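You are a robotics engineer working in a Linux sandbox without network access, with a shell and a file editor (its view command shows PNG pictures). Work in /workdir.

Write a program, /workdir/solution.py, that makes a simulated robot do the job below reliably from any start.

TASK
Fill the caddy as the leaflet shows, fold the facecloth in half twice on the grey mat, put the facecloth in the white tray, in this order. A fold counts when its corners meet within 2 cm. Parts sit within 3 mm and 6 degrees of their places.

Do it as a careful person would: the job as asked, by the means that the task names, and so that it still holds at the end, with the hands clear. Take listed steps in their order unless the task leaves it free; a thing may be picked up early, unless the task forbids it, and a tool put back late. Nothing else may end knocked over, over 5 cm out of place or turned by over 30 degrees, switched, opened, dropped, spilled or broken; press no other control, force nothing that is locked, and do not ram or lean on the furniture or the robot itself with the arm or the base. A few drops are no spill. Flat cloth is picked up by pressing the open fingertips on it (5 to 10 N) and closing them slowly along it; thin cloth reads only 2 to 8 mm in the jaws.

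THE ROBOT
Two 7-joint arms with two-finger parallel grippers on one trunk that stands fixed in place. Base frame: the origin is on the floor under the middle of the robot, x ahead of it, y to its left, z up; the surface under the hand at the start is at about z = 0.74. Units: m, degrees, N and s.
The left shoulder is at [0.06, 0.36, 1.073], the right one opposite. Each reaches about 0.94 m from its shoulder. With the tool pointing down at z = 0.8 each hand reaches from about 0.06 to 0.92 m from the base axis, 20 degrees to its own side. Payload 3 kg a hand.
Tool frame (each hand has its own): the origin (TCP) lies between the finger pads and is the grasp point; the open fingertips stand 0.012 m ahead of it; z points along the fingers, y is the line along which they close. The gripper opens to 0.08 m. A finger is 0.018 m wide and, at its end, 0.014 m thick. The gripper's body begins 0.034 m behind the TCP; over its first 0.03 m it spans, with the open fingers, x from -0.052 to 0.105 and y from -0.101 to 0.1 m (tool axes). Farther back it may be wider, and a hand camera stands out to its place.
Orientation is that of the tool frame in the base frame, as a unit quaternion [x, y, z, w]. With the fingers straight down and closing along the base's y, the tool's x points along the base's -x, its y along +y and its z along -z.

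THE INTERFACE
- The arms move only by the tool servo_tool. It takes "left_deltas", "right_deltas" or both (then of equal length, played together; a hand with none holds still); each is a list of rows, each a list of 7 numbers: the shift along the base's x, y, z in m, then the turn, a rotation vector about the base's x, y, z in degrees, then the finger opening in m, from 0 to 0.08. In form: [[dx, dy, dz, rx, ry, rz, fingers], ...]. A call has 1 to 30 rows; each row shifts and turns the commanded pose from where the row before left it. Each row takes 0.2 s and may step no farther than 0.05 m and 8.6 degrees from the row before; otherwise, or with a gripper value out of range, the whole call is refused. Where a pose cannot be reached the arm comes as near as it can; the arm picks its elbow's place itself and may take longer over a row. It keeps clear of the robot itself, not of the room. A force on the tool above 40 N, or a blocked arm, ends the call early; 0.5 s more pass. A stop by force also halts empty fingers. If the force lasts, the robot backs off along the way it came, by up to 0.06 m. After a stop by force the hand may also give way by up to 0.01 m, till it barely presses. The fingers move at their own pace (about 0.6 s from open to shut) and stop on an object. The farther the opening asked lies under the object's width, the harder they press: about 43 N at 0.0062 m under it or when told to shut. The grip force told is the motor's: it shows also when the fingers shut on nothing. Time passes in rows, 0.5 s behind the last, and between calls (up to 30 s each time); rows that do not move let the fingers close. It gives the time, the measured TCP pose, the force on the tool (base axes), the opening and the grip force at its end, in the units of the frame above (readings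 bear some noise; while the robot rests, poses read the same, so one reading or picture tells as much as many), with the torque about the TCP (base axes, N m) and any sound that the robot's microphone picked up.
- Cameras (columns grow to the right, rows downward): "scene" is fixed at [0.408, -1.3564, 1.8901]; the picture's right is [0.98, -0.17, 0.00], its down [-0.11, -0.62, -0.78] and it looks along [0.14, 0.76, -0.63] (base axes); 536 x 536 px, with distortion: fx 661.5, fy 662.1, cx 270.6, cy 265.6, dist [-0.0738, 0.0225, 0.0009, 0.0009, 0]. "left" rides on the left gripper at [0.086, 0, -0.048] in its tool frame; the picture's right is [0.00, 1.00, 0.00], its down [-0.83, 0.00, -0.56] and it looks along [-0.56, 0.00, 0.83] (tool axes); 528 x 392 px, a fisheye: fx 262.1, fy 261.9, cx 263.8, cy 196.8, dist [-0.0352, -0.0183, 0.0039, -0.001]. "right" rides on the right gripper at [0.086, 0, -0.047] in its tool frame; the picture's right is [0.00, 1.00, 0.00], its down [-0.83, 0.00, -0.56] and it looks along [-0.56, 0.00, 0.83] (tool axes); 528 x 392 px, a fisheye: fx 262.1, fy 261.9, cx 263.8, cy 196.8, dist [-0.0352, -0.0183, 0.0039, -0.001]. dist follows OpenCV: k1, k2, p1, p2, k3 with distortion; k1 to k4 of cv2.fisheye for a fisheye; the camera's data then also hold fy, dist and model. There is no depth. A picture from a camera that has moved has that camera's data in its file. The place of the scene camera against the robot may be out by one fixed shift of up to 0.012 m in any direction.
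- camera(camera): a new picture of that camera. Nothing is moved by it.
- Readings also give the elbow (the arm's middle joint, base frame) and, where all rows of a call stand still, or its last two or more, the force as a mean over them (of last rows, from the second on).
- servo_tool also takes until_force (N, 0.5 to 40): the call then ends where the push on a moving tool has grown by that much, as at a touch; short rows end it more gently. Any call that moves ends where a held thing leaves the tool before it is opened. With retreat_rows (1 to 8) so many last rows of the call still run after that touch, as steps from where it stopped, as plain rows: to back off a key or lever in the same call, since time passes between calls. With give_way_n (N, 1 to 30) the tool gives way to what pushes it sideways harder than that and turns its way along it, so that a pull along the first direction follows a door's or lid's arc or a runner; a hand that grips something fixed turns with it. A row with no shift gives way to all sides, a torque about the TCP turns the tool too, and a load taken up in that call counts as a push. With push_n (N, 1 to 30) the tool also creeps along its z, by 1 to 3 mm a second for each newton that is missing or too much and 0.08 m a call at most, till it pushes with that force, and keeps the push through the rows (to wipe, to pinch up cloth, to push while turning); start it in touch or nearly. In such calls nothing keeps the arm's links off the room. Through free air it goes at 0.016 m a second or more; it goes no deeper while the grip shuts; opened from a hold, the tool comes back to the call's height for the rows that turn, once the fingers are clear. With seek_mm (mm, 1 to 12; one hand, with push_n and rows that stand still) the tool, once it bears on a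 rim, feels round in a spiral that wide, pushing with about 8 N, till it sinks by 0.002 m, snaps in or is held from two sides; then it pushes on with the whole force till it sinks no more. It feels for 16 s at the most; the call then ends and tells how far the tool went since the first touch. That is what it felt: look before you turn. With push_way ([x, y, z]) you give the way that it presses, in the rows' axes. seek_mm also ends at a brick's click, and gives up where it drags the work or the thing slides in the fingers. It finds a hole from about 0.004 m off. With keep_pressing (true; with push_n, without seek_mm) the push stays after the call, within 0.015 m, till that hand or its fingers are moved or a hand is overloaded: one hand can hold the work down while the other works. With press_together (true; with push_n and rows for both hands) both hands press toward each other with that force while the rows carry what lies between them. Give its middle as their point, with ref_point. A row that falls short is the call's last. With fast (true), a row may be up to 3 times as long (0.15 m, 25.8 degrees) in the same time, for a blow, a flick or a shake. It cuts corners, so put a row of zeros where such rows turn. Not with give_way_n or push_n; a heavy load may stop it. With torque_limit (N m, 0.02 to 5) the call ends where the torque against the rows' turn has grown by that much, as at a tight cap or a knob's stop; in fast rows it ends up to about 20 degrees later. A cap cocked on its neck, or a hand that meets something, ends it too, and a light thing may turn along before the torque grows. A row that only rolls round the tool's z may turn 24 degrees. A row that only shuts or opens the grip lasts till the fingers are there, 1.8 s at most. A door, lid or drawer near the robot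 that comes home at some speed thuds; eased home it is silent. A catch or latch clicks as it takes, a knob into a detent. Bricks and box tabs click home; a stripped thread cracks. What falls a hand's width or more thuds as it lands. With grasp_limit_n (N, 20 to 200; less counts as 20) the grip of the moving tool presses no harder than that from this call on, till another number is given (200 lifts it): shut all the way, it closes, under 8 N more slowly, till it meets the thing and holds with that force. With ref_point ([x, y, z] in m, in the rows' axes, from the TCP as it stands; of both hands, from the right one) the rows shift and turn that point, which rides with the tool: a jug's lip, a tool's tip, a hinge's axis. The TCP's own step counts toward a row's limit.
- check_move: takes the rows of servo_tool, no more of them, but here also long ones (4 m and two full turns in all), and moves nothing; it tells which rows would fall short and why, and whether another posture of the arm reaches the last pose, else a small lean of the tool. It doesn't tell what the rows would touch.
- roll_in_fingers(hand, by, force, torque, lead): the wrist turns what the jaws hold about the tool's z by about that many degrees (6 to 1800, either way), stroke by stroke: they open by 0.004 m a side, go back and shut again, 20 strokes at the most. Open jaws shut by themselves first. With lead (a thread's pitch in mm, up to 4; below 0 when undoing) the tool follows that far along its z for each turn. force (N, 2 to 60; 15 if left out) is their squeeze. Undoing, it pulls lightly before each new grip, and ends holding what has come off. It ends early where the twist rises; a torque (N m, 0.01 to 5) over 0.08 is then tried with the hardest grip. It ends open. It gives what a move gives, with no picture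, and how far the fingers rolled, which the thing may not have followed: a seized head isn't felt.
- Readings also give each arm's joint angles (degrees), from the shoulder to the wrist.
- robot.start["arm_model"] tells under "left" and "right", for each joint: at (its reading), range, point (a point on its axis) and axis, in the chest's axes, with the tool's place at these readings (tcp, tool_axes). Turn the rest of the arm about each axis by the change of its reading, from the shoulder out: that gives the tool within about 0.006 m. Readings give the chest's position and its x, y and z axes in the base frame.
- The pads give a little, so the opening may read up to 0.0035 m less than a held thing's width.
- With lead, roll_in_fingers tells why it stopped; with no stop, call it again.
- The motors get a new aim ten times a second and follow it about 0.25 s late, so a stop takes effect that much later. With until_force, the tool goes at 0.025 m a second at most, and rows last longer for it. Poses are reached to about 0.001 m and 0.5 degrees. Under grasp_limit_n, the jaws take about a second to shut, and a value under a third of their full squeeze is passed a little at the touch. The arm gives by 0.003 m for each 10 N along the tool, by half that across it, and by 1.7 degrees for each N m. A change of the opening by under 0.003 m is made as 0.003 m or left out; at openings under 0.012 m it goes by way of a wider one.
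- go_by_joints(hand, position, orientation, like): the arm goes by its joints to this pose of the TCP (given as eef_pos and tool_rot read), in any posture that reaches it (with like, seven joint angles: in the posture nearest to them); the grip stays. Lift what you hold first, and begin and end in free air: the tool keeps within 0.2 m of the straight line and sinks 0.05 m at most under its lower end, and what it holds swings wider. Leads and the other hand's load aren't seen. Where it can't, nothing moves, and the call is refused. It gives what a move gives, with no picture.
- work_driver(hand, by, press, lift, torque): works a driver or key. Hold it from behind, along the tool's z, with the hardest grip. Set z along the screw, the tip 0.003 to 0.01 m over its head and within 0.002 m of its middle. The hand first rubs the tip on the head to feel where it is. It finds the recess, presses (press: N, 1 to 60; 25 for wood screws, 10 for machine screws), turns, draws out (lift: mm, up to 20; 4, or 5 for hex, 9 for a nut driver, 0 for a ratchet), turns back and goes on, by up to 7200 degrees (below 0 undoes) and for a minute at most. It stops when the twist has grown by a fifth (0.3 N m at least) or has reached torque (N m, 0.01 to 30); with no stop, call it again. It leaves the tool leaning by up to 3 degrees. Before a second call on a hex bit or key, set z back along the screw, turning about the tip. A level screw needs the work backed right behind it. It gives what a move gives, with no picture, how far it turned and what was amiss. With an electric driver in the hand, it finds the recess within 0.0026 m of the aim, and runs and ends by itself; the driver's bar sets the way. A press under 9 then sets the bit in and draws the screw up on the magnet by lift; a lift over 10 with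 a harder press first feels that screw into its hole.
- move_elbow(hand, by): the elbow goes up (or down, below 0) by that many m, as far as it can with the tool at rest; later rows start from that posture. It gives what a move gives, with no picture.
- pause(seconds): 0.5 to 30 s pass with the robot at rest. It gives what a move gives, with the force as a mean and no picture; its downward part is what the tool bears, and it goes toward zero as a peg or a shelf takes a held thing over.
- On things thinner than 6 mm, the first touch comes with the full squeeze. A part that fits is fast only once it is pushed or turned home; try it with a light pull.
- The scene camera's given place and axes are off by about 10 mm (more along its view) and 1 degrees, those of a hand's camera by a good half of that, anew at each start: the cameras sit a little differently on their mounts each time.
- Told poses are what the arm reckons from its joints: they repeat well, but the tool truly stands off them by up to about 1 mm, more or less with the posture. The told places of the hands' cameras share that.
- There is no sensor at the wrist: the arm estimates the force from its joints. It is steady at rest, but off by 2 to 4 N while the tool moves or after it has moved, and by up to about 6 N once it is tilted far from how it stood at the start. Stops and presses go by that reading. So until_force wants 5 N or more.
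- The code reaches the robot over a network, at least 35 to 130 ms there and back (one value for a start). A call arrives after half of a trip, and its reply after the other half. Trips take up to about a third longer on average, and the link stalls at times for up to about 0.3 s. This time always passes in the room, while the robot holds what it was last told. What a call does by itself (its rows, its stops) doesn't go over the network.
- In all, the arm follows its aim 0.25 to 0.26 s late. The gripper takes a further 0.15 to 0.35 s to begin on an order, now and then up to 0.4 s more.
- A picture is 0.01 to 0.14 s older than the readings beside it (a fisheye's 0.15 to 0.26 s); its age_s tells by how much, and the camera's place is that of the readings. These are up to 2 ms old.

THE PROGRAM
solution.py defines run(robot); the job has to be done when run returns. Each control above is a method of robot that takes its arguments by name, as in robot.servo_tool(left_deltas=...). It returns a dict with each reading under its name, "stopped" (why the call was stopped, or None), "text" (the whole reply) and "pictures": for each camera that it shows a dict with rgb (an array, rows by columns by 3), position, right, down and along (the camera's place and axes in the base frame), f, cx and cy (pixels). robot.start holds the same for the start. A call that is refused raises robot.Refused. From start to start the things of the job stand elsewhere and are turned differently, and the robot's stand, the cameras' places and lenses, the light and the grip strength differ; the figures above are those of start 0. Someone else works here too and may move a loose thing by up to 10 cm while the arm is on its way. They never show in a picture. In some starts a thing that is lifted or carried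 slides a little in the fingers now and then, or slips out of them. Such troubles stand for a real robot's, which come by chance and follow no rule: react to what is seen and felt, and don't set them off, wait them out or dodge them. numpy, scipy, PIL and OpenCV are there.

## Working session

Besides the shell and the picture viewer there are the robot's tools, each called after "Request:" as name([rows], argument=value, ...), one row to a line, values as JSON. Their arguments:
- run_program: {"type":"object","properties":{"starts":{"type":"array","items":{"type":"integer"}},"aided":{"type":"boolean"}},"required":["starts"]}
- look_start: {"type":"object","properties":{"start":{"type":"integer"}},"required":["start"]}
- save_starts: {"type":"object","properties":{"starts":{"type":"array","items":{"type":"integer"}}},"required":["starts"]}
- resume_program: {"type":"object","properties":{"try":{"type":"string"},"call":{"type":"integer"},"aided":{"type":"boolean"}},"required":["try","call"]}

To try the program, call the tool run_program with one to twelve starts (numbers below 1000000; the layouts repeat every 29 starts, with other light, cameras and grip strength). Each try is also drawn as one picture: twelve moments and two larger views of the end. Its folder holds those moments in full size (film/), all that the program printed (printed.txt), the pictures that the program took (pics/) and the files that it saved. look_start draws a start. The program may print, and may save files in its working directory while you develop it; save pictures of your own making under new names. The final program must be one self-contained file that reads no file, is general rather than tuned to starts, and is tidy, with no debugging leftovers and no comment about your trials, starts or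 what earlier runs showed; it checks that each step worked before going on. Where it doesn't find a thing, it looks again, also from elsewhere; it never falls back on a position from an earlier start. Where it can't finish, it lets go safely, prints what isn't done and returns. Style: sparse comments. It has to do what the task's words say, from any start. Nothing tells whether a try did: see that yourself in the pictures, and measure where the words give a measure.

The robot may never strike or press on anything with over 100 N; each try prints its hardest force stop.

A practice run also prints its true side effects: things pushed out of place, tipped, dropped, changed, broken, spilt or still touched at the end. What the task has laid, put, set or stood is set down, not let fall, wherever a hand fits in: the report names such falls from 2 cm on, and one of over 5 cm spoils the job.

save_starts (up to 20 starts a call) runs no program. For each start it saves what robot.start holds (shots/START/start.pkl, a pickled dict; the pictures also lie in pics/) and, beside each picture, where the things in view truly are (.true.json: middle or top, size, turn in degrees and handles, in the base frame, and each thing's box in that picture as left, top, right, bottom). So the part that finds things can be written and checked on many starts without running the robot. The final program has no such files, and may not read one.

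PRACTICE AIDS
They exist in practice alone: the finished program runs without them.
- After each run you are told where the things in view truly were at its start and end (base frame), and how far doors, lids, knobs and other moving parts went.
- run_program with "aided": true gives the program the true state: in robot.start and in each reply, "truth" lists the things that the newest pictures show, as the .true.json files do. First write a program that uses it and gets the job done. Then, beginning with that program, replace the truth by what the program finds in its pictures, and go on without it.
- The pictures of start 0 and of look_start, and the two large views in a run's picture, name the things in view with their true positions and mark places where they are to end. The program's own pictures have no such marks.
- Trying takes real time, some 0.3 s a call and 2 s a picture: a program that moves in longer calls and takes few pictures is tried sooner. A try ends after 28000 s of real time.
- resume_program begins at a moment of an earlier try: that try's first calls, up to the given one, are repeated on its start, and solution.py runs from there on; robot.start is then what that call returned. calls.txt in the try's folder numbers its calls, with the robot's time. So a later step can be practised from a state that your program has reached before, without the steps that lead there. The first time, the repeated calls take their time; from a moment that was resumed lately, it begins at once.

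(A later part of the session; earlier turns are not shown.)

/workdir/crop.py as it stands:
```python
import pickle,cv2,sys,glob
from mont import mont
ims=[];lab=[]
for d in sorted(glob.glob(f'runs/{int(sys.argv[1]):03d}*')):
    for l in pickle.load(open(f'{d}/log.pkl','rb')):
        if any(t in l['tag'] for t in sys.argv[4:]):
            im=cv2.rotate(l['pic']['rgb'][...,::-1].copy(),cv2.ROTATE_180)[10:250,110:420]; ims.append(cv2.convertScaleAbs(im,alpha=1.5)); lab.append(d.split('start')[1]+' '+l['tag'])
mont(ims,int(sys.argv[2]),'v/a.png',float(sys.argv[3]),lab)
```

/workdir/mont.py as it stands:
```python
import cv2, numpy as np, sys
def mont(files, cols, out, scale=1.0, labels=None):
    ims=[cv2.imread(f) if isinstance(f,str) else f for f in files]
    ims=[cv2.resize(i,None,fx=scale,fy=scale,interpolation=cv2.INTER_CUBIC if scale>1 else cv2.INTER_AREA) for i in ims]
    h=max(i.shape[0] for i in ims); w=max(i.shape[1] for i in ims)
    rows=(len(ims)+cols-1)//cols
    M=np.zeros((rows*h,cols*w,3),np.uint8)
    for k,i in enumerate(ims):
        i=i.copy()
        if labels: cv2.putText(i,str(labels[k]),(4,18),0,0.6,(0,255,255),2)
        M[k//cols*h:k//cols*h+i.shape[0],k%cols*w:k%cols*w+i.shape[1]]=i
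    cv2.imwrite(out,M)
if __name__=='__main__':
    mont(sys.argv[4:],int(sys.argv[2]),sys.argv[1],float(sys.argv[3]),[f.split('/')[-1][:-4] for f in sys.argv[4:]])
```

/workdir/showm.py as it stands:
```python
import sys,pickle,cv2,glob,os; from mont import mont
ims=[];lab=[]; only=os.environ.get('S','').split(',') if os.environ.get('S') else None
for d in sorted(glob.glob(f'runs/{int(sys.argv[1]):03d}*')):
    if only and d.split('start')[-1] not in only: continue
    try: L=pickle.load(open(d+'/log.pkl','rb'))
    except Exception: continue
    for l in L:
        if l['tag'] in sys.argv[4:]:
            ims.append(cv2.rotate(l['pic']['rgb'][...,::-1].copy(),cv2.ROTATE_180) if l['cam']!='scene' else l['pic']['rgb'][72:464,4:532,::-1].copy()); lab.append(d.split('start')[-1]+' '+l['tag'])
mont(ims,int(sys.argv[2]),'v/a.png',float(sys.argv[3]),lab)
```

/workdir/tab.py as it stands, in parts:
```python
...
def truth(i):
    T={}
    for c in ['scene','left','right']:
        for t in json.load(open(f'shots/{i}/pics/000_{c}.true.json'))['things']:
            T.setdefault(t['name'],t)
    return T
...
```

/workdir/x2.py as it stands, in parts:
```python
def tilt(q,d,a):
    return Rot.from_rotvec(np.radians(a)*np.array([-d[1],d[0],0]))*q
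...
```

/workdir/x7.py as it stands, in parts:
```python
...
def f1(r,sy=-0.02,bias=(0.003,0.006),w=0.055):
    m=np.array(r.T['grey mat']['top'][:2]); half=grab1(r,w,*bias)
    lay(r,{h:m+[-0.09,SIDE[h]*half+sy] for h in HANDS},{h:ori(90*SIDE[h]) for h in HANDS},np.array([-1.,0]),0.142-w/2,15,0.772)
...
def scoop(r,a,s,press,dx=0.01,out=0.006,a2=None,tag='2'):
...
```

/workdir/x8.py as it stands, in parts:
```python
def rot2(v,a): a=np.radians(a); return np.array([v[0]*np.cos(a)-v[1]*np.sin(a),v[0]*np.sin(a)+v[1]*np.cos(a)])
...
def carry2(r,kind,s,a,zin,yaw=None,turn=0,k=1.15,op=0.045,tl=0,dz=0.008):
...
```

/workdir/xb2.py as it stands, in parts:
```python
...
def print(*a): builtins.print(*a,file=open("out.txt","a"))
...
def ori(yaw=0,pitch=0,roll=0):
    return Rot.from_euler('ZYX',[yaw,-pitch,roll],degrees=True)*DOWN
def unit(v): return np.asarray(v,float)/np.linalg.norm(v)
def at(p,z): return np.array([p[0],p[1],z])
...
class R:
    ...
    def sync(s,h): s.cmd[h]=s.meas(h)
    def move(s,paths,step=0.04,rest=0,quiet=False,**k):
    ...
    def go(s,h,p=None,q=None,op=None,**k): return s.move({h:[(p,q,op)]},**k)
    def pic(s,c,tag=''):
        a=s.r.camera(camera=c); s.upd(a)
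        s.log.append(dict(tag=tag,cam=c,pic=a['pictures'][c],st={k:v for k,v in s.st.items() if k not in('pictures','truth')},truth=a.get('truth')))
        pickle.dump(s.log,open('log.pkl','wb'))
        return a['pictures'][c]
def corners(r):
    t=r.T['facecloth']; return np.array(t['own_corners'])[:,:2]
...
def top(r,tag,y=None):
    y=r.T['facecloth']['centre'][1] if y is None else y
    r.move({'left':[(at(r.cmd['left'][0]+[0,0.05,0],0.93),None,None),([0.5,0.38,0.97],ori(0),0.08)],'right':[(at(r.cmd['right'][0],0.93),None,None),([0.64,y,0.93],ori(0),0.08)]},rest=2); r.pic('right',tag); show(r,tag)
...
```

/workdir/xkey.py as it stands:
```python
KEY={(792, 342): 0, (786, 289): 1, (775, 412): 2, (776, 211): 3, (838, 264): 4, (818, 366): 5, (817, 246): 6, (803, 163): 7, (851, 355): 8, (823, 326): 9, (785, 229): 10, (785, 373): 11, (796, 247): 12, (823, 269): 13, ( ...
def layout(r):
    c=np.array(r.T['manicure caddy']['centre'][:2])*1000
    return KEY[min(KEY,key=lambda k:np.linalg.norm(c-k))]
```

View /workdir/v/a.png

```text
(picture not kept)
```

```bash
cd /workdir; cat >> x8.py <<'EOF'
def square(r,ys,z=0.744,xs=(-0.015,),tag='top2s'):
    h='right'; c=corners(r); c1=c[1].copy()
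    for y in ys:
        for x in xs:
            P=np.array([c1[0]+x,c1[1]+y-0.011])
            r.move({h:[(at(P-[0,0.022],0.80),ori(-90),0.0),(at(P-[0,0.022],z+0.012),None,None)]},step=0.02)
            r.move({h:[(at(P,z+0.012),None,None)]},step=0.004,rest=1); r.pic(h,'push')
            r.move({h:[(at(P-[0,0.02],z+0.012),None,None),(at(P-[0,0.02],0.80),None,None)]},step=0.012); r.pic(h,tag)
EOF
cat > x5.py <<'EOF'
def run(robot):
    r=R(robot); r.pic('right','top2'); V=('far',0.050,13,0.750,-80); print('VAR',V)
    square(r,(-0.012,-0.007,-0.002)); top(r,'top2t')
    carry2(r,*V)
EOF
cat xb2.py xkey.py x2.py x7.py x8.py x5.py > solution.py
```

```text
(no output)
```

Request:
resume_program(try="030_start0", call=28, aided=true)

```text
start 0: the program ran to its end; ended at 107 s after 34 calls; force stops 0; side effects: none; picture: runs/033_start0/film.png
truly, at the start (base frame, m): manicure caddy middle [0.792, 0.342, 0.752], turned 83.0 degrees; hand mist bottle middle [0.736, 0.498, 0.783], turned 88.0 degrees; cotton pad jar middle [0.603, 0.276, 0.765], turned -163.0 degrees; buffer block middle [0.83, 0.144, 0.782], turned -1.0 degrees; hand balm tub middle [0.605, 0.152, 0.766], turned -49.0 degrees; finger bowl middle [0.561, 0.355, 0.757], turned -81.0 degrees; cuticle oil dropper middle [0.676, 0.507, 0.775], turned 61.0 degrees; scrubbing brush middle [0.7, 0.133, 0.752], turned 173.0 degrees; wooden jar lid middle [0.529, -0.31, 0.753], turned 125.0 degrees; facecloth middle [0.693, -0.086, 0.743], its own corners [[0.53, 0.054, 0.743], [0.563, -0.246, 0.743], [0.845, -0.221, 0.743], [0.813, 0.078, 0.744]], 100% lying open; grey mat top [0.695, -0.06, 0.74], turned -90.0 degrees; tray top [0.736, -0.393, 0.744], turned -90.0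 degrees; white tray middle [0.736, -0.393, 0.755], turned -90.0 degrees
truly, at the end (base frame, m): manicure caddy middle [0.792, 0.342, 0.752], turned 83.0 degrees; hand mist bottle middle [0.736, 0.498, 0.783], turned 88.0 degrees; cotton pad jar middle [0.603, 0.276, 0.765], turned -163.0 degrees; buffer block middle [0.83, 0.144, 0.782], turned -1.0 degrees; hand balm tub middle [0.605, 0.152, 0.766], turned -49.0 degrees; finger bowl middle [0.561, 0.355, 0.757], turned -81.0 degrees; cuticle oil dropper middle [0.676, 0.507, 0.775], turned 61.0 degrees; scrubbing brush middle [0.7, 0.133, 0.752], turned 173.0 degrees; wooden jar lid middle [0.529, -0.31, 0.753], turned 125.0 degrees; facecloth middle [0.728, -0.389, 0.757], its own corners [[0.78, -0.463, 0.765], [0.792, -0.452, 0.747], [0.8, -0.458, 0.752], [0.785, -0.474, 0.753]], 28% lying open; grey mat top [0.695, -0.06, 0.74], turned -90.0 degrees; tray top [0.736, -0.393, 0.744], turned -90.0 degrees; white tray middle [0.736, -0.393, 0.755], turned -90.0 degrees
```

```bash
cd /workdir; python3 tr.py 33; tail -13 runs/033*/out.txt | cut -c1-120; python3 showm.py 33 4 0.75 push top2t 3touch 3pinched 3hang 3down top3
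```

```text
033_start0 ('far', 0.05, 13, 0.75, -80)  trayyaw 0
   top2     c2(14,-4,2) c0(-2,-3,25) c3(5,-19,10) d30(7,-16,-15) max 20 top 0.79
   push     c2(14,-4,2) c0(-2,-2,28) c3(5,-12,11) d30(7,-10,-17) max 16 op 79.9 0.0
   top2s    c2(14,-4,2) c0(-2,-3,25) c3(4,-18,10) d30(6,-15,-15) max 18 top 0.79
   push     c2(13,-4,2) c0(-3,-2,30) c3(3,-8,9) d30(6,-6,-21) max 16 op 79.9 0.0
   top2s    c2(13,-3,2) c0(-3,-3,25) c3(3,-16,8) d30(6,-13,-17) max 16 top 0.79
   push     c2(12,-2,2) c0(-2,-1,32) c3(2,-5,6) d30(4,-4,-26) max 14 op 79.9 0.0
   top2s    c2(13,-4,2) c0(-2,-4,25) c3(2,-16,6) d30(4,-12,-19) max 16 top 0.79
   top2t    c2(13,-4,2) c0(-2,-4,25) c3(2,-16,6) d30(4,-12,-19) max 16 top 0.79
   3touch   c2(12,-4,2) c0(-3,-3,23) c3(2,-16,7) d30(5,-13,-16) max 16 op 79.9 54.7
   3pinched c2(0,-4,15) c0(-32,-7,26) c3(-14,-20,25) d30(18,-13,-1) max 33 op 79.9 11.5
   3hang    c2(-10,-7,13) c0(-39,-9,17) c3(-18,-23,14) d30(21,-14,-3) max 40 op 79.9 10.4
   3hang    c2(-10,-7,14) c0(-39,-9,18) c3(-18,-23,15) d30(21,-14,-3) max 40 op 79.9 10.4
   3down    c2(-4,-6,21) c0(-36,-6,32) c3(-12,-22,24) d30(24,-16,-8) max 36 op 79.9 10.4
   top3     c2(8,-6,5) c0(-12,-11,18) c3(-7,-22,6) d30(5,-11,-12) max 23 top 0.781
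75.7  l [0.5  0.38 0.97] e[-0.1 -0.4 -0.2] F[0.4, 1.3, 0.0] op0.0799 g0.1 r [ 0.64  -0.155  0.93 ] e[ 0.6  0.  -0.1] F[-
## top2t [[717, -225], [719, -221], [732, -225], [721, -237]] top 0.79 open 0.28 | pairs [[4.0, -12.0], [13.0, -4.0]] ma
79.1  r [ 0.714 -0.167  0.78 ] e[ 0.9 -0.4  0.9] F[-1.8, 2.0, 0.3] op0.0558 g0.0 
81.1  r [ 0.714 -0.167  0.755] e[ 0.9 -1.1  6. ] F[-10.7, -1.1, 15.1] op0.0547 g0.0 
84.8  r [ 0.693 -0.167  0.76 ] e[ 4.1 -0.9  4.3] F[1.6, 0.0, 10.3] op0.0115 g41.3 
85.6  r [ 0.693 -0.167  0.76 ] e[ 4.1 -0.9  4.3] F[1.2, -0.1, 10.2] op0.0115 g41.8 
90.1  r [ 0.612 -0.168  0.92 ] e[-3.  -0.1 -5.3] F[-1.6, 0.3, 0.9] op0.0104 g37.4 
94.2  r [ 0.663 -0.406  0.918] e[0.5 0.3 0.5] F[0.6, 2.9, -1.4] op0.0104 g37.6 
99.4  r [ 0.772 -0.406  0.773] e[0.4 0.3 2.4] F[-2.6, 0.2, 3.3] op0.0104 g37.7 
101.9  r [ 0.772 -0.406  0.775] e[ 0.2  0.  -1. ] F[-1.8, 0.2, 0.4] op0.0454 g0.0 
103.9  r [ 0.792 -0.406  0.845] e[-0.7 -0.6 -2.3] F[-1.7, 1.6, 0.3] op0.0454 g0.1 
107.1  r [ 0.676 -0.393  0.93 ] e[0.9 0.4 0.6] F[0.2, -0.7, -0.1] op0.0799 g0.1 
VAR3 trayyaw 0
```

View /workdir/v/a.png

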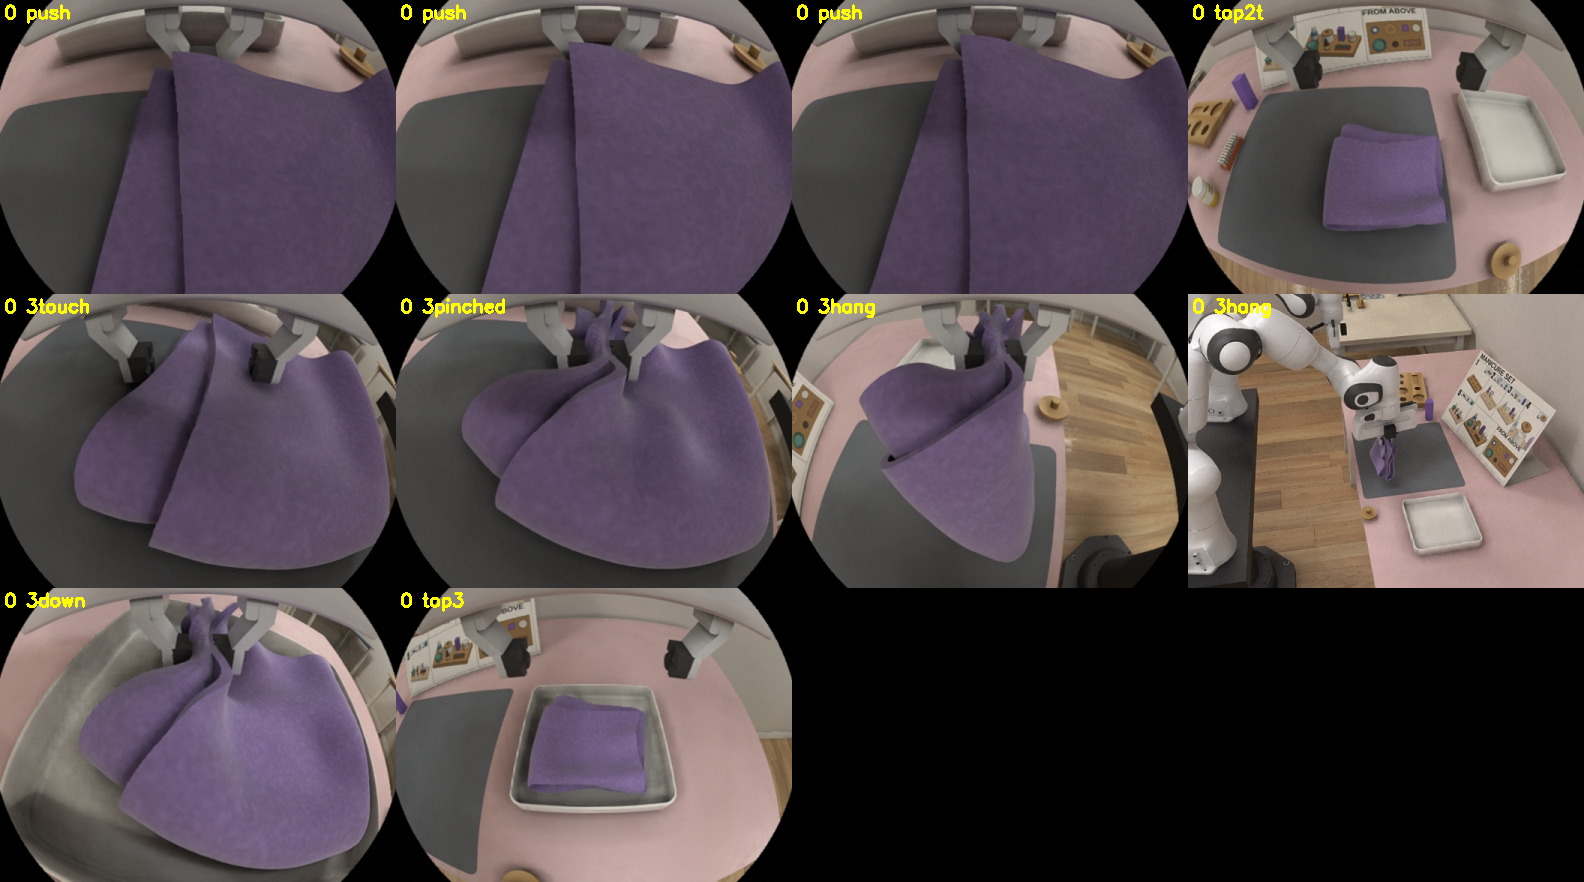

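```bash
cd /workdir; cat > x5.py <<'EOF'
def run(robot):
    r=R(robot); r.pic('right','top2'); V=('corner',0.055,13,0.751); print('VAR',V)
    carry2(r,*V)
EOF
cat xb2.py xkey.py x2.py x7.py x8.py x5.py > solution.py
```

```text
(no output)
```

Request:
resume_program(try="030_start0", call=28, aided=true)

```text
start 0: the program ran to its end; ended at 83 s after 17 calls; force stops 0; side effects: none; picture: runs/034_start0/film.png
truly, at the start (base frame, m): manicure caddy middle [0.792, 0.342, 0.752], turned 83.0 degrees; hand mist bottle middle [0.736, 0.498, 0.783], turned 88.0 degrees; cotton pad jar middle [0.603, 0.276, 0.765], turned -163.0 degrees; buffer block middle [0.83, 0.144, 0.782], turned -1.0 degrees; hand balm tub middle [0.605, 0.152, 0.766], turned -49.0 degrees; finger bowl middle [0.561, 0.355, 0.757], turned -81.0 degrees; cuticle oil dropper middle [0.676, 0.507, 0.775], turned 61.0 degrees; scrubbing brush middle [0.7, 0.133, 0.752], turned 173.0 degrees; wooden jar lid middle [0.529, -0.31, 0.753], turned 125.0 degrees; facecloth middle [0.693, -0.086, 0.743], its own corners [[0.53, 0.054, 0.743], [0.563, -0.246, 0.743], [0.845, -0.221, 0.743], [0.813, 0.078, 0.744]], 100% lying open; grey mat top [0.695, -0.06, 0.74], turned -90.0 degrees; tray top [0.736, -0.393, 0.744], turned -90.0 degrees; white tray middle [0.736, -0.393, 0.755], turned -90.0 degrees
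truly, at the end (base frame, m): manicure caddy middle [0.792, 0.342, 0.752], turned 83.0 degrees; hand mist bottle middle [0.736, 0.498, 0.783], turned 88.0 degrees; cotton pad jar middle [0.603, 0.276, 0.765], turned -163.0 degrees; buffer block middle [0.83, 0.144, 0.782], turned -1.0 degrees; hand balm tub middle [0.605, 0.152, 0.766], turned -49.0 degrees; finger bowl middle [0.561, 0.355, 0.757], turned -81.0 degrees; cuticle oil dropper middle [0.676, 0.507, 0.775], turned 61.0 degrees; scrubbing brush middle [0.7, 0.133, 0.752], turned 173.0 degrees; wooden jar lid middle [0.529, -0.31, 0.753], turned 125.0 degrees; facecloth middle [0.727, -0.391, 0.756], its own corners [[0.793, -0.456, 0.763], [0.803, -0.409, 0.747], [0.803, -0.456, 0.747], [0.795, -0.472, 0.754]], 28% lying open; grey mat top [0.695, -0.06, 0.74], turned -90.0 degrees; tray top [0.736, -0.393, 0.744], turned -90.0 degrees; white tray middle [0.736, -0.393, 0.755], turned -90.0 degrees
```

```bash
cd /workdir; python3 tr.py 34; head -6 runs/034*/out.txt | cut -c1-120; python3 showm.py 34 3 0.75 3touch 3pinched 3hang 3down top3
```

```text
034_start0 ('corner', 0.055, 13, 0.751)  trayyaw 0
   top2     c2(14,-4,2) c0(-2,-3,25) c3(5,-19,10) d30(7,-16,-15) max 20 top 0.79
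   3touch   c2(14,-4,4) c0(-3,-2,20) c3(4,-18,13) d30(7,-16,-7) max 18 op 79.9 60.5
   3pinched c2(7,5,4) c0(-2,-2,22) c3(-7,-11,14) d30(-5,-9,-8) max 21 op 79.9 7.6
   3hang    c2(7,17,151) c0(-4,12,168) c3(-8,3,161) d30(-4,-9,-7) max 21 op 79.9 7.2
   3hang    c2(8,18,151) c0(-3,13,168) c3(-7,4,161) d30(-4,-9,-7) max 21 op 79.9 7.2
   3down    c2(-25,-23,16) c0(-33,-30,34) c3(-38,-39,26) d30(-5,-9,-8) max 54 op 79.9 6.8
   top3     c2(0,-47,0) c0(-10,-47,16) c3(-8,-63,7) d30(2,-16,-9) max 64 top 0.775
VAR ('corner', 0.055, 13, 0.751)
55.1  r [ 0.713 -0.222  0.781] e[ 1.  -0.4 -0.3] F[-2.4, 1.1, 2.0] op0.0608 g0.0 
57.1  r [ 0.713 -0.222  0.756] e[ 0.8 -0.5  6. ] F[-6.5, -0.9, 16.7] op0.0605 g0.0 
61.0  r [ 0.696 -0.205  0.761] e[ 1.8 -0.3  2.1] F[0.8, -1.8, 7.3] op0.0076 g38.9 
61.8  r [ 0.696 -0.205  0.761] e[ 1.8 -0.3  2.1] F[1.4, -1.9, 7.3] op0.0076 g37.9 
67.1  r [ 0.603 -0.11   0.973] e[-2.5  0.8 -3.2] F[-1.2, 1.1, -1.0] op0.0072 g34.9 
```

View /workdir/v/a.png

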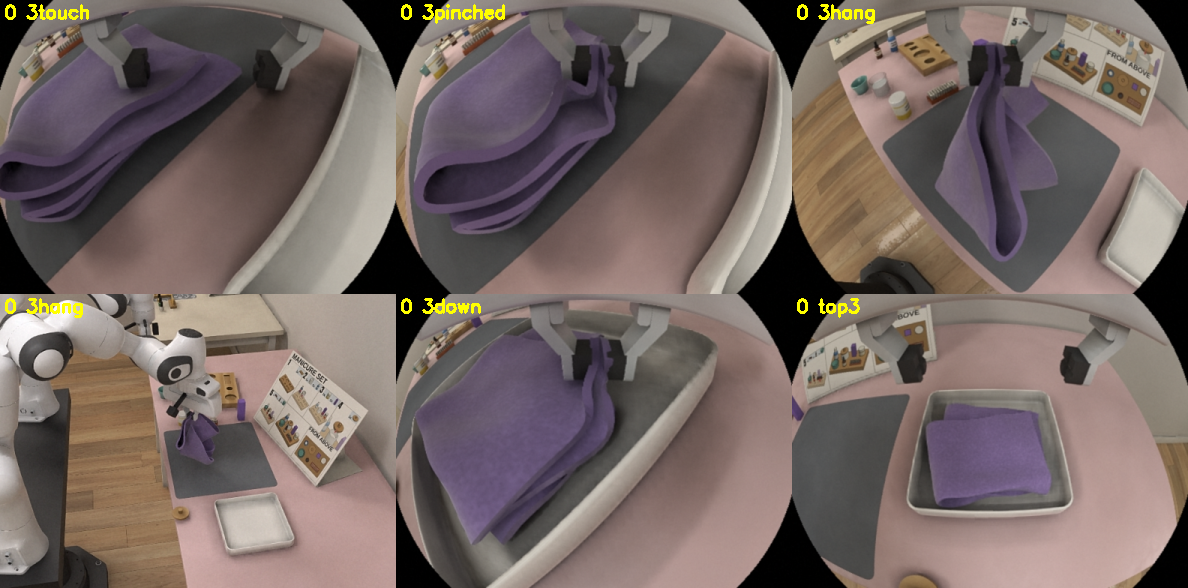

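```bash
cd /workdir; cat > t.py <<'EOF'
import pickle,glob,numpy as np
for d in sorted(glob.glob('runs/0*')):
    try: L=pickle.load(open(d+'/log.pkl','rb'))
    except Exception: continue
    if not any(l.get('tag')=='top3' for l in L) or d[5:8] in('032','033','034'): continue
    O=open(d+'/out.txt').read().splitlines(); ty=[float(x.split('trayyaw')[1].split()[0]) for x in O if 'trayyaw' in x]
    C={};op={}
    for l in L:
        t=[t for t in l['truth'] or [] if t['name']=='facecloth']
        if t: c=np.array(t[0]['own_corners'])[:,:2]*1000; C[l['tag']]=c-c[1]; op[l['tag']]=l['st']['right_opening']
    a=np.radians(ty[0] if ty else 0); R=np.array([[np.cos(a),np.sin(a)],[-np.sin(a),np.cos(a)]])
    b=C.get('top2p',C.get('top2'))
    print(d[5:],[x[4:][-40:] for x in O if x.startswith('VAR ')],op.get('3pinched'),op.get('3hang'),'before',b[[2,3,0]].round().astype(int).tolist(),'shift',(C['top3']@R.T-b)[[2,3,0]].round().astype(int).tolist())
EOF
python3 t.py
```

```text
015_start0 ["('m', (0.06, -0.03, 0.01, 0.03), 0)"] 0.0187 0.018 before [[12, 5], [36, 8], [30, 10]] shift [[11, -16], [0, 5], [6, 5]]
015_start1 ["('e', (0.045, 0.01, 0.02), 0)"] 0.02 0.0188 before [[12, -5], [1, -39], [3, -19]] shift [[1, 6], [1, 9], [2, 8]]
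015_start2 ["('m', (0.05, 0, 0.012, 0.05), 90)"] 0.0151 0.0148 before [[27, -23], [0, -17], [2, -9]] shift [[-10, 7], [21, 2], [18, 5]]
015_start22 ["('m', (0.06, 0.03, 0.01, 0.03), 0)"] 0.0178 0.0173 before [[22, -23], [-9, -6], [10, -11]] shift [[-31, -15], [9, -5], [-7, -5]]
015_start25 ["('e', (0.05, 0.025, 0.02), 90)"] 0.0188 0.0174 before [[5, -4], [-8, -44], [-6, -28]] shift [[2, 0], [15, 2], [18, 6]]
016_start0 ['(0.03, -0.012), 0, 0.07, 0.08, 10, 1.0))'] 0.0126 0.0122 before [[-28, -20], [-15, 10], [-99, 226]] shift [[14, -26], [22, -100], [3, -200]]
016_start1 ['0.012, -0.03), 90, 0.07, 0.08, 10, 1.0))'] 0.0161 0.0144 before [[-31, -22], [-24, 84], [-26, 99]] shift [[70, -10], [100, -33], [102, -2]]
016_start2 ['.022, -0.022), 45, 0.07, 0.08, 10, 1.0))'] 0.0084 0.0081 before [[-31, -24], [-21, 91], [-23, 121]] shift [[-1, 2], [32, -209], [43, -212]]
016_start24 ['.02, 0.01, 20), ((0, 0), 0, 0.07, 0.08))'] 0.0174 0.0166 before [[-29, -22], [-11, -20], [-1, -12]] shift [[0, 1], [1, -3], [2, -2]]
016_start25 ['.02, 0.01, 0), ((0, 0), 45, 0.08, 0.08))'] 0.0182 0.0172 before [[-31, -24], [-19, 76], [-24, 112]] shift [[-74, 21], [-18, -122], [-5, -73]]
031_start0 ['((8, 0.04, 0.004, 0.01), 0.028)'] None 0.0148 before [[8, -7], [-28, -60], [-2, -9]] shift [[13, -5], [18, 8], [16, -6]]
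031_start1 ['((8, 0.04, 0.004, 0.01), 0.036)'] None 0.0081 before [[13, -4], [7, 297], [2, 300]] shift [[1, -16], [5, -269], [6, -259]]
031_start2 ['((8, 0.04, 0.004, 0.035), 0.028)'] None 0.0081 before [[14, -3], [8, 297], [0, 301]] shift [[3, -17], [-3, -269], [-9, -256]]
031_start22 ['((8, 0.04, 0.004, 0.035), 0.036)'] None 0.0086 before [[11, -4], [7, 289], [8, 295]] shift [[5, -16], [-38, -241], [-11, -248]]
031_start24 ['((8, 0.04, 0.004, 0.02), 0.044)'] None 0.0143 before [[11, -4], [11, 0], [9, 17]] shift [[-1, -14], [0, -35], [2, -31]]
031_start25 ['((8, 0.04, 0.004, -0.01), 0.028)'] None 0.0178 before [[7, -3], [-5, -34], [-3, 5]] shift [[0, -2], [2, 10], [-2, 1]]
```

```bash
cd /workdir; cat >> x8.py <<'EOF'
def scoop5(r,E,o,s,D,bmax,out=0.02,press=0.004,yaw=None,tag='3',h='right'):
    """E on the bottom layer's edge; inner tip D over the mat; outer finger stays on the mat"""
    if yaw is None: yaw=(np.degrees(np.arctan2(o[1],o[0])))%180-90
    w=min(s+out,0.08)
    def way(op,dz):
        g=max(op,0.012); b=min(np.arcsin(min(D/(g+0.014),1)),np.radians(bmax)); sn,cs=np.sin(b),np.cos(b)
        return at(E+o*(-s+g/2*cs+0.012*sn),0.7405+D-g/2*sn+0.012*cs+dz),tilt(ori(yaw),o,np.degrees(b)),op
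    r.move({h:[way(w,0.07),way(w,0.025)]}); r.move({h:[way(w,-press)]},step=0.006,rest=2); r.pic(h,tag+'touch')
    r.cmd[h]=way(w,-press)[:2]; ops=list(np.arange(w-0.004,0.013,-0.004))+[0]
    r.move({h:[(None,None,ops[0])]+[(*way(g,-press)[:2],n) for g,n in zip(ops,ops[1:]+[0])]},rest=3); r.go(h,op=0); r.sync(h)
    return yaw
def probe(r,kind,s,D,bmax,**k):
    h='right'; c=corners(r); c1=c[1]
    E,o,yaw={'corner':(c1,unit([1,-1]),45),'right':(c1+[-0.022,-0.0025],np.array([0,-1.]),0),'far':(c1+[0.0025,0.02],np.array([1,0.]),-80)}[kind]
    print('VAR',kind,s,D,bmax,k); scoop5(r,E,o,s,D,bmax,yaw=yaw,**k); p=r.cmd[h][0].copy()
    r.go(h,p+at(-o*0.01,0.025),step=0.012,rest=1); r.pic(h,'3up'); r.go(h,p+[0,0,0.006],step=0.012); r.go(h,op=0.05,rest=2); r.go(h,p+at(o*0.02,0.06),step=0.012,rest=2); r.pic(h,'top2r')
EOF
cat > x5.py <<'EOF'
def run(robot):
    r=R(robot); r.pic('right','top2')
    probe(r,'corner',0.040,0.011,15,out=0.028)
    probe(r,'right',0.036,0.011,15,out=0.024)
    probe(r,'far',0.036,0.011,15,out=0.022)
    probe(r,'corner',0.032,0.009,12,out=0.028,press=0.005)
EOF
cat xb2.py xkey.py x2.py x7.py x8.py x5.py > solution.py
```

```text
(no output)
```

Request:
resume_program(try="030_start0", call=28, aided=true)

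```text
start 0: the program ran to its end; ended at 119 s after 45 calls; force stops 0; side effects: none; picture: runs/035_start0/film.png
truly, at the start (base frame, m): manicure caddy middle [0.792, 0.342, 0.752], turned 83.0 degrees; hand mist bottle middle [0.736, 0.498, 0.783], turned 88.0 degrees; cotton pad jar middle [0.603, 0.276, 0.765], turned -163.0 degrees; buffer block middle [0.83, 0.144, 0.782], turned -1.0 degrees; hand balm tub middle [0.605, 0.152, 0.766], turned -49.0 degrees; finger bowl middle [0.561, 0.355, 0.757], turned -81.0 degrees; cuticle oil dropper middle [0.676, 0.507, 0.775], turned 61.0 degrees; scrubbing brush middle [0.7, 0.133, 0.752], turned 173.0 degrees; wooden jar lid middle [0.529, -0.31, 0.753], turned 125.0 degrees; facecloth middle [0.693, -0.086, 0.743], its own corners [[0.53, 0.054, 0.743], [0.563, -0.246, 0.743], [0.845, -0.221, 0.743], [0.813, 0.078, 0.744]], 100% lying open; grey mat top [0.695, -0.06, 0.74], turned -90.0 degrees; tray top [0.736, -0.393, 0.744], turned -90.0 degrees; white tray middle [0.736, -0.393, 0.755], turned -90.0 degrees
truly, at the end (base frame, m): manicure caddy middle [0.792, 0.342, 0.752], turned 83.0 degrees; hand mist bottle middle [0.736, 0.498, 0.783], turned 88.0 degrees; cotton pad jar middle [0.603, 0.276, 0.765], turned -163.0 degrees; buffer block middle [0.83, 0.144, 0.782], turned -1.0 degrees; hand balm tub middle [0.605, 0.152, 0.766], turned -49.0 degrees; finger bowl middle [0.561, 0.355, 0.757], turned -81.0 degrees; cuticle oil dropper middle [0.676, 0.507, 0.775], turned 61.0 degrees; scrubbing brush middle [0.7, 0.133, 0.752], turned 173.0 degrees; wooden jar lid middle [0.529, -0.31, 0.753], turned 125.0 degrees; facecloth middle [0.658, -0.156, 0.753], its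 own corners [[0.719, -0.223, 0.767], [0.706, -0.222, 0.743], [0.718, -0.222, 0.754], [0.709, -0.237, 0.756]], 27% lying open; grey mat top [0.695, -0.06, 0.74], turned -90.0 degrees; tray top [0.736, -0.393, 0.744], turned -90.0 degrees; white tray middle [0.736, -0.393, 0.755], turned -90.0 degrees; manicure leaflet middle [1.023, -0.044, 0.873], turned -76.0 degrees
```

```bash
cd /workdir; python3 tr.py 35 top 3up; grep -v "F\[[^]]*, -\?[0-2]\.[0-9]\]" runs/035*/out.txt | cut -c1-100; python3 crop.py 35 4 1.1 3touch 3up
```

```text
035_start0 corner 0.04 0.011 15 {'out': 0.028} right 0.036 0.011 15 {'out': 0.024} far 0.036 0.011 15 {'out': 0.022} corner 0.032 0.009 12 {'out': 0.028, 'press': 0.005}
   top2     c2(14,-4,2) c0(-2,-3,25) c3(5,-19,10) d30(7,-16,-15) max 20 top 0.79
   3up      c2(7,4,12) c0(-1,-4,25) c3(-9,-15,22) d30(-8,-11,-3) max 25 op 79.9 7.2
   top2r    c2(13,-3,5) c0(1,-6,24) c3(2,-22,10) d30(1,-16,-14) max 22 top 0.786
   3up      c2(7,2,17) c0(4,2,30) c3(1,1,12) d30(-3,-1,-18) max 7 op 79.9 8.6
   top2r    c2(13,-3,8) c0(7,-3,26) c3(5,-17,11) d30(-2,-14,-15) max 18 top 0.778
   3up      c2(1,-7,11) c0(-4,-7,27) c3(-2,-19,17) d30(2,-12,-10) max 19 op 79.9 9.0
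   top2r    c2(15,-2,5) c0(13,-4,21) c3(9,-15,7) d30(-4,-11,-14) max 17 top 0.777
   3up      c2(-17,28,32) c0(-21,23,49) c3(-29,16,35) d30(-8,-7,-14) max 33 op 79.9 6.8
   top2r    c2(12,0,11) c0(13,-1,24) c3(3,-15,13) d30(-10,-14,-11) max 17 top 0.777
VAR corner 0.04 0.011 15 {'out': 0.028}
57.1  r [ 0.715 -0.219  0.755] e[ 0.7 -0.4  4.6] F[-3.1, -1.4, 12.4] op0.068 g0.6 
61.8  r [ 0.696 -0.2    0.758] e[ 2.7 -0.1  4.8] F[1.5, -0.5, 8.3] op0.0072 g38.8 
62.6  r [ 0.696 -0.2    0.758] e[ 2.7 -0.1  4.8] F[1.4, -0.5, 8.2] op0.0072 g38.8 
65.3  r [ 0.699 -0.2    0.768] e[ 0.5 -0.4  0. ] F[-2.2, 0.4, 5.1] op0.0068 g37.6 
VAR right 0.036 0.011 15 {'out': 0.024}
73.2  r [ 0.696 -0.217  0.755] e[ 0.6 -0.1  4.5] F[-3.3, -0.8, 10.7] op0.0605 g0.0 
77.5  r [ 0.696 -0.194  0.758] e[ 1.5 -1.8  5.2] F[-2.8, -1.9, 12.6] op0.0094 g37.3 
78.3  r [ 0.696 -0.194  0.758] e[ 1.5 -1.8  5.2] F[-2.8, -1.8, 12.3] op0.0094 g37.2 
VAR far 0.036 0.011 15 {'out': 0.022}
89.7  r [ 0.721 -0.2    0.755] e[0.  0.1 4.5] F[-5.7, -1.8, 11.1] op0.0576 g0.0 
93.7  r [ 0.699 -0.2    0.758] e[ 1.9 -0.6  4.1] F[0.7, -0.5, 7.9] op0.0097 g42.8 
94.5  r [ 0.699 -0.2    0.758] e[ 1.9 -0.6  4.1] F[0.6, -0.5, 8.1] op0.0097 g43.4 
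97.0  r [ 0.701 -0.201  0.768] e[-0.2 -0.7  1.1] F[-1.4, 0.4, 3.4] op0.009 g41.2 
VAR corner 0.032 0.009 12 {'out': 0.028, 'press': 0.005}
107.1  r [ 0.706 -0.225  0.753] e[ 1.5 -1.   7. ] F[-3.1, -1.2, 14.4] op0.0601 g0.6 
111.3  r [ 0.69  -0.209  0.755] e[ 4.3 -2.7  7.5] F[0.9, -0.9, 13.1] op0.0068 g37.4 
112.1  r [ 0.69  -0.209  0.755] e[ 4.4 -2.7  7.5] F[1.1, -1.1, 13.1] op0.0068 g37.6 
```

View /workdir/v/a.png

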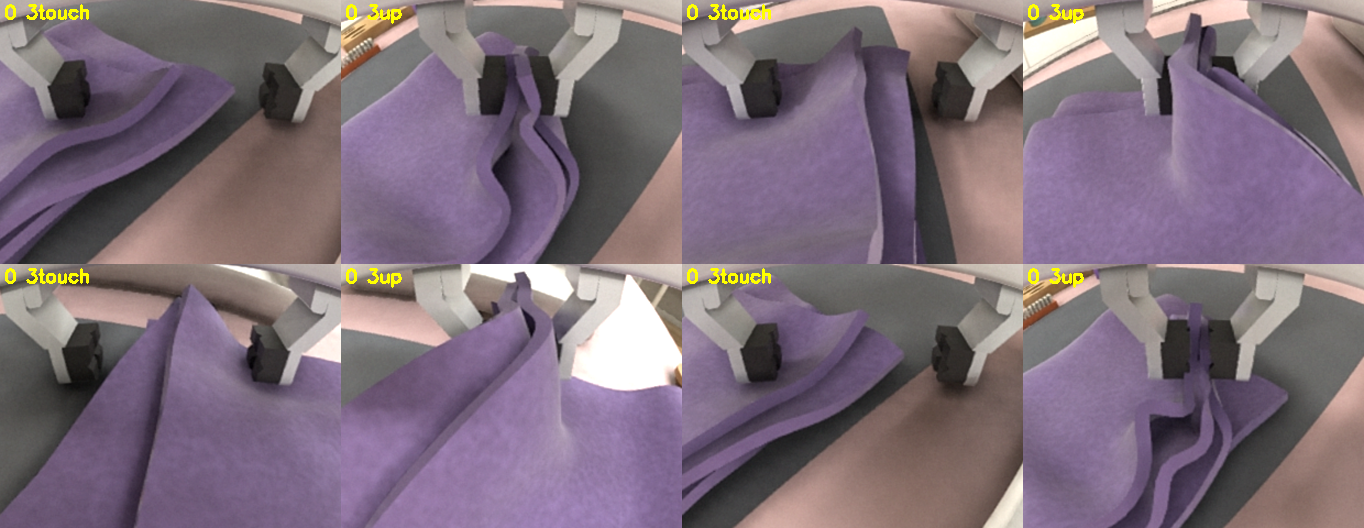

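```bash
cd /workdir; cat tab.py | head -20; cat > t.py <<'EOF'
from tab import truth
import numpy as np
for i in range(29):
    T=truth(i); m=np.array(T['grey mat']['top'][:2]); ye=m[1]-0.01+0.15; best=1
    for n,t in T.items():
        if n in('facecloth','grey mat','tray','white tray','manicure caddy','manicure leaflet','scrubbing brush') or 'centre' not in t: continue
        c=np.array(t['centre'][:2])
        if c[1]<m[1]: continue
        dx=max(0,m[0]-0.04-c[0],c[0]-(m[0]+0.08)); dy=max(0,c[1]-ye-0.11); best=min(best,np.hypot(dx,dy)-0.025)
    tr=T.get('white tray') or T.get('tray'); tc=np.array((tr.get('centre') or tr.get('top'))[:2]) if tr else np.array([9,9])
    print(i,round(best*1000),'mat',m,'tray',np.round(tc-m,2),round(float(np.linalg.norm(tc-[0.06,-0.36])),2),end=' | ' if i%2==0 else '\n')
EOF
python3 t.py
```

```text
import json,glob,pickle,numpy as np
def truth(i):
    T={}
    for c in ['scene','left','right']:
        for t in json.load(open(f'shots/{i}/pics/000_{c}.true.json'))['things']:
            T.setdefault(t['name'],t)
    return T
if __name__=='__main__':
  for i in range(31):
    T=truth(i)
    d=pickle.load(open(f'shots/{i}/start.pkl','rb'))
    print(i,'L',d['left_eef_pos'],'R',d['right_eef_pos'])
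    s=''
    for n,t in T.items():
        p=t.get('centre',t.get('top'))
        s+=f" {n.split()[-1][:5]}({p[0]:.2f},{p[1]:.2f},{t.get('yaw',0):.0f})"
    print(s)
  import collections
  S=collections.defaultdict(set)
  for i in range(31):
0 25 mat [ 0.695 -0.06 ] tray [ 0.04 -0.33] 0.68 | 1 -25 mat [ 0.695 -0.06 ] tray [ 0.01 -0.31] 0.64
2 -25 mat [ 0.695 -0.01 ] tray [ 0.03 -0.33] 0.66 | 3 -25 mat [ 0.695 -0.11 ] tray [ 0.13 -0.33] 0.77
4 8 mat [ 0.745 -0.06 ] tray [ 0.15 -0.32] 0.83 | 5 -11 mat [0.695 0.04 ] tray [ 0.08 -0.36] 0.71
6 -9 mat [ 0.695 -0.06 ] tray [ 0.07 -0.3 ] 0.7 | 7 -1 mat [ 0.695 -0.16 ] tray [ 0.15 -0.33] 0.79
8 -25 mat [0.745 0.04 ] tray [ 0.08 -0.33] 0.77 | 9 -25 mat [ 0.695 -0.06 ] tray [ 0.04 -0.3 ] 0.68
10 -25 mat [ 0.695 -0.06 ] tray [ 0.07 -0.35] 0.7 | 11 -14 mat [0.695 0.04 ] tray [ 0.12 -0.34] 0.75
12 11 mat [ 0.695 -0.06 ] tray [ 0.09 -0.36] 0.72 | 13 -25 mat [ 0.695 -0.06 ] tray [ 0.02 -0.3 ] 0.65
14 -25 mat [ 0.695 -0.16 ] tray [ 0.14 -0.34] 0.78 | 15 -25 mat [ 0.695 -0.06 ] tray [ 0.1  -0.36] 0.74
16 85 mat [ 0.695 -0.06 ] tray [ 0.09 -0.32] 0.73 | 17 -25 mat [ 0.745 -0.01 ] tray [ 0.11 -0.3 ] 0.8
18 -25 mat [ 0.695 -0.16 ] tray [ 0.03 -0.3 ] 0.68 | 19 76 mat [ 0.695 -0.16 ] tray [ 0.1  -0.31] 0.74
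20 -25 mat [0.745 0.04 ] tray [ 0.04 -0.35] 0.73 | 21 -22 mat [ 0.695 -0.01 ] tray [ 0.05 -0.29] 0.68
22 -25 mat [ 0.695 -0.06 ] tray [ 0.14 -0.32] 0.77 | 23 -25 mat [0.695 0.04 ] tray [ 0.11 -0.33] 0.75
24 22 mat [ 0.695 -0.11 ] tray [ 0.01 -0.29] 0.65 | 25 2 mat [ 0.695 -0.11 ] tray [ 0.04 -0.32] 0.67
26 -8 mat [ 0.695 -0.01 ] tray [ 0.12 -0.35] 0.76 | 27 -16 mat [0.695 0.04 ] tray [ 0.12 -0.29] 0.76
28 -25 mat [ 0.695 -0.06 ] tray [ 0.09 -0.35] 0.73 | 
```

```bash
cd /workdir; cat >> x8.py <<'EOF'
def unscoop(r,d,yaw,a0,a1,ztip,w,h='right'):
    """reverse of a scoop: the trailing finger stays, the leading one goes off along d"""
    p=r.cmd[h][0]; E=p[:2]-d*(0.003+0.012*np.sin(np.radians(a0)))
    def way(op,u):
        b=np.radians(a0+(a1-a0)*u); g=max(op,0.006)
        return at(E+d*(g/2*np.cos(b)+0.012*np.sin(b)),ztip+0.012*np.cos(b)-g/2*np.sin(b)),tilt(ori(yaw),d,np.degrees(b))
    ops=[0.012,0.016]+list(np.arange(0.020,w+0.001,0.005))
    r.move({h:[(*way(0,0),0)]},step=0.006)
    r.move({h:[(None,None,ops[0])]+[(*way(g,i/(len(ops)-1)),n) for i,(g,n) in enumerate(zip(ops,ops[1:]+ops[-1:]))]},rest=2); r.pic(h,'open')
    r.go(h,r.cmd[h][0]+[0,0,0.05],step=0.012)
def flip7(r,sc,short,pin,tl=20,zend=0.778,H=0.10,op=0.035,ddx=0.004):
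    h='right'
    ce,ex,ey,yaw,half=scoop(r,*sc); G=r.cmd[h][0][:2]; c=corners(r)
    E=G-ey*((G-(c[1]+c[2])/2)@ey-short)+ex*ddx; a=sc[0]
    def way(t): return at(G+(E-G)*(1-np.cos(np.radians(t)))/2,0.758+(zend-0.758)*t/180+H*np.sin(np.radians(t))),tilt(ori(yaw),ey,a-(a+tl)*np.clip((t-10)/130,0,1)),0
    r.move({h:[way(t) for t in (5,15,30,45,60,75,90,105,120,135,150,162,172,180)]},step=0.02,rest=2); r.pic(h,'2down')
    if pin: unscoop(r,-ey,yaw,tl,0,0.757,sc[1]+0.012)
    else: r.go(h,op=op,rest=3); r.go(h,r.cmd[h][0]+at(-ey*0.04,0.04),step=0.012)
    top(r,'top2')
def carry3(r,fy,s,pin,turn=0,k=1.15):
    h='right'; c=corners(r); c1=c[1]; ce=np.array(r.T['facecloth']['centre'][:2]); t=r.T['white tray']; tc=np.array(t['centre'][:2]); o=np.array([1.,0])
    yaw=scoop5(r,c1+[0.0025,fy],o,s,0.011,15,out=0.026,yaw=-90); G=r.cmd[h][0].copy(); dg=unit(G[:2]-ce+o*0.03); L=np.linalg.norm(G[:2]-ce)+0.085; a=15
    if r.move({h:[(at(G[:2]-dg*L*u*0.9,G[2]+L*u),tilt(ori(yaw),o,a*(1-u)),0) for u in (.25,.5,.75,1)]+[(at(G[:2]-dg*L*0.9,G[2]+L+0.06),None,0)]},step=0.014,rest=2): return
    r.pic(h,'3hang'); ty=(t['yaw']+45)%90-45
    if np.linalg.norm(tc-[0.06,-0.36])>0.72: ty+=90
    END=tc+rot2(G[:2]-ce,ty); d=rot2(dg,ty); o=rot2(o,ty); Q=ori(yaw+ty); ze=0.774
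    if r.move({h:[(at(END-d*L*k,ze+L+0.05),Q,0)]},step=0.02,rest=3): return
    if r.move({h:[(at(END-d*L*k*u,ze+L*u),tilt(Q,o,a*(1-u)),0) for u in (1,.75,.5,.25,0)]},step=0.012,rest=2): return
    r.pic(h,'3down')
    if pin: unscoop(r,o,yaw+ty,a,5,0.761,s+0.02)
    else: r.go(h,op=0.045,rest=3); r.go(h,r.cmd[h][0]+at(o*0.02,0.07),step=0.012)
    r.go(h,at(tc-[0.06,0],0.93),ori(0),op=0.08,rest=2); r.pic(h,'top3'); print('VAR3 trayyaw',round(ty))
EOF
cat > x5.py <<'EOF'
def run(robot):
    r=R(robot)
    V={0:((7,.032,.004,.04),.028,1),12:((7,.032,.004,.02),.028,1),16:((7,.032,.004,.04),.024,0),19:((7,.028,.004,.05),.024,1),24:((7,.028,.004,.03),.020,0),25:((7,.036,.004,.03),.032,1)}[layout(r)]
    C={0:(.02,.036,1),12:(.035,.036,1),16:(.02,.036,0),19:(.035,.036,0),24:(.02,.032,1),25:(.05,.036,1)}[layout(r)]
    print('VAR',V,C)
    f1(r,sy=-0.01); top(r,'top1'); flip7(r,*V); r.pic('scene','x'); carry3(r,*C)
EOF
cat xb2.py xkey.py x2.py x7.py x8.py x5.py > solution.py
```

```text
(no output)
```

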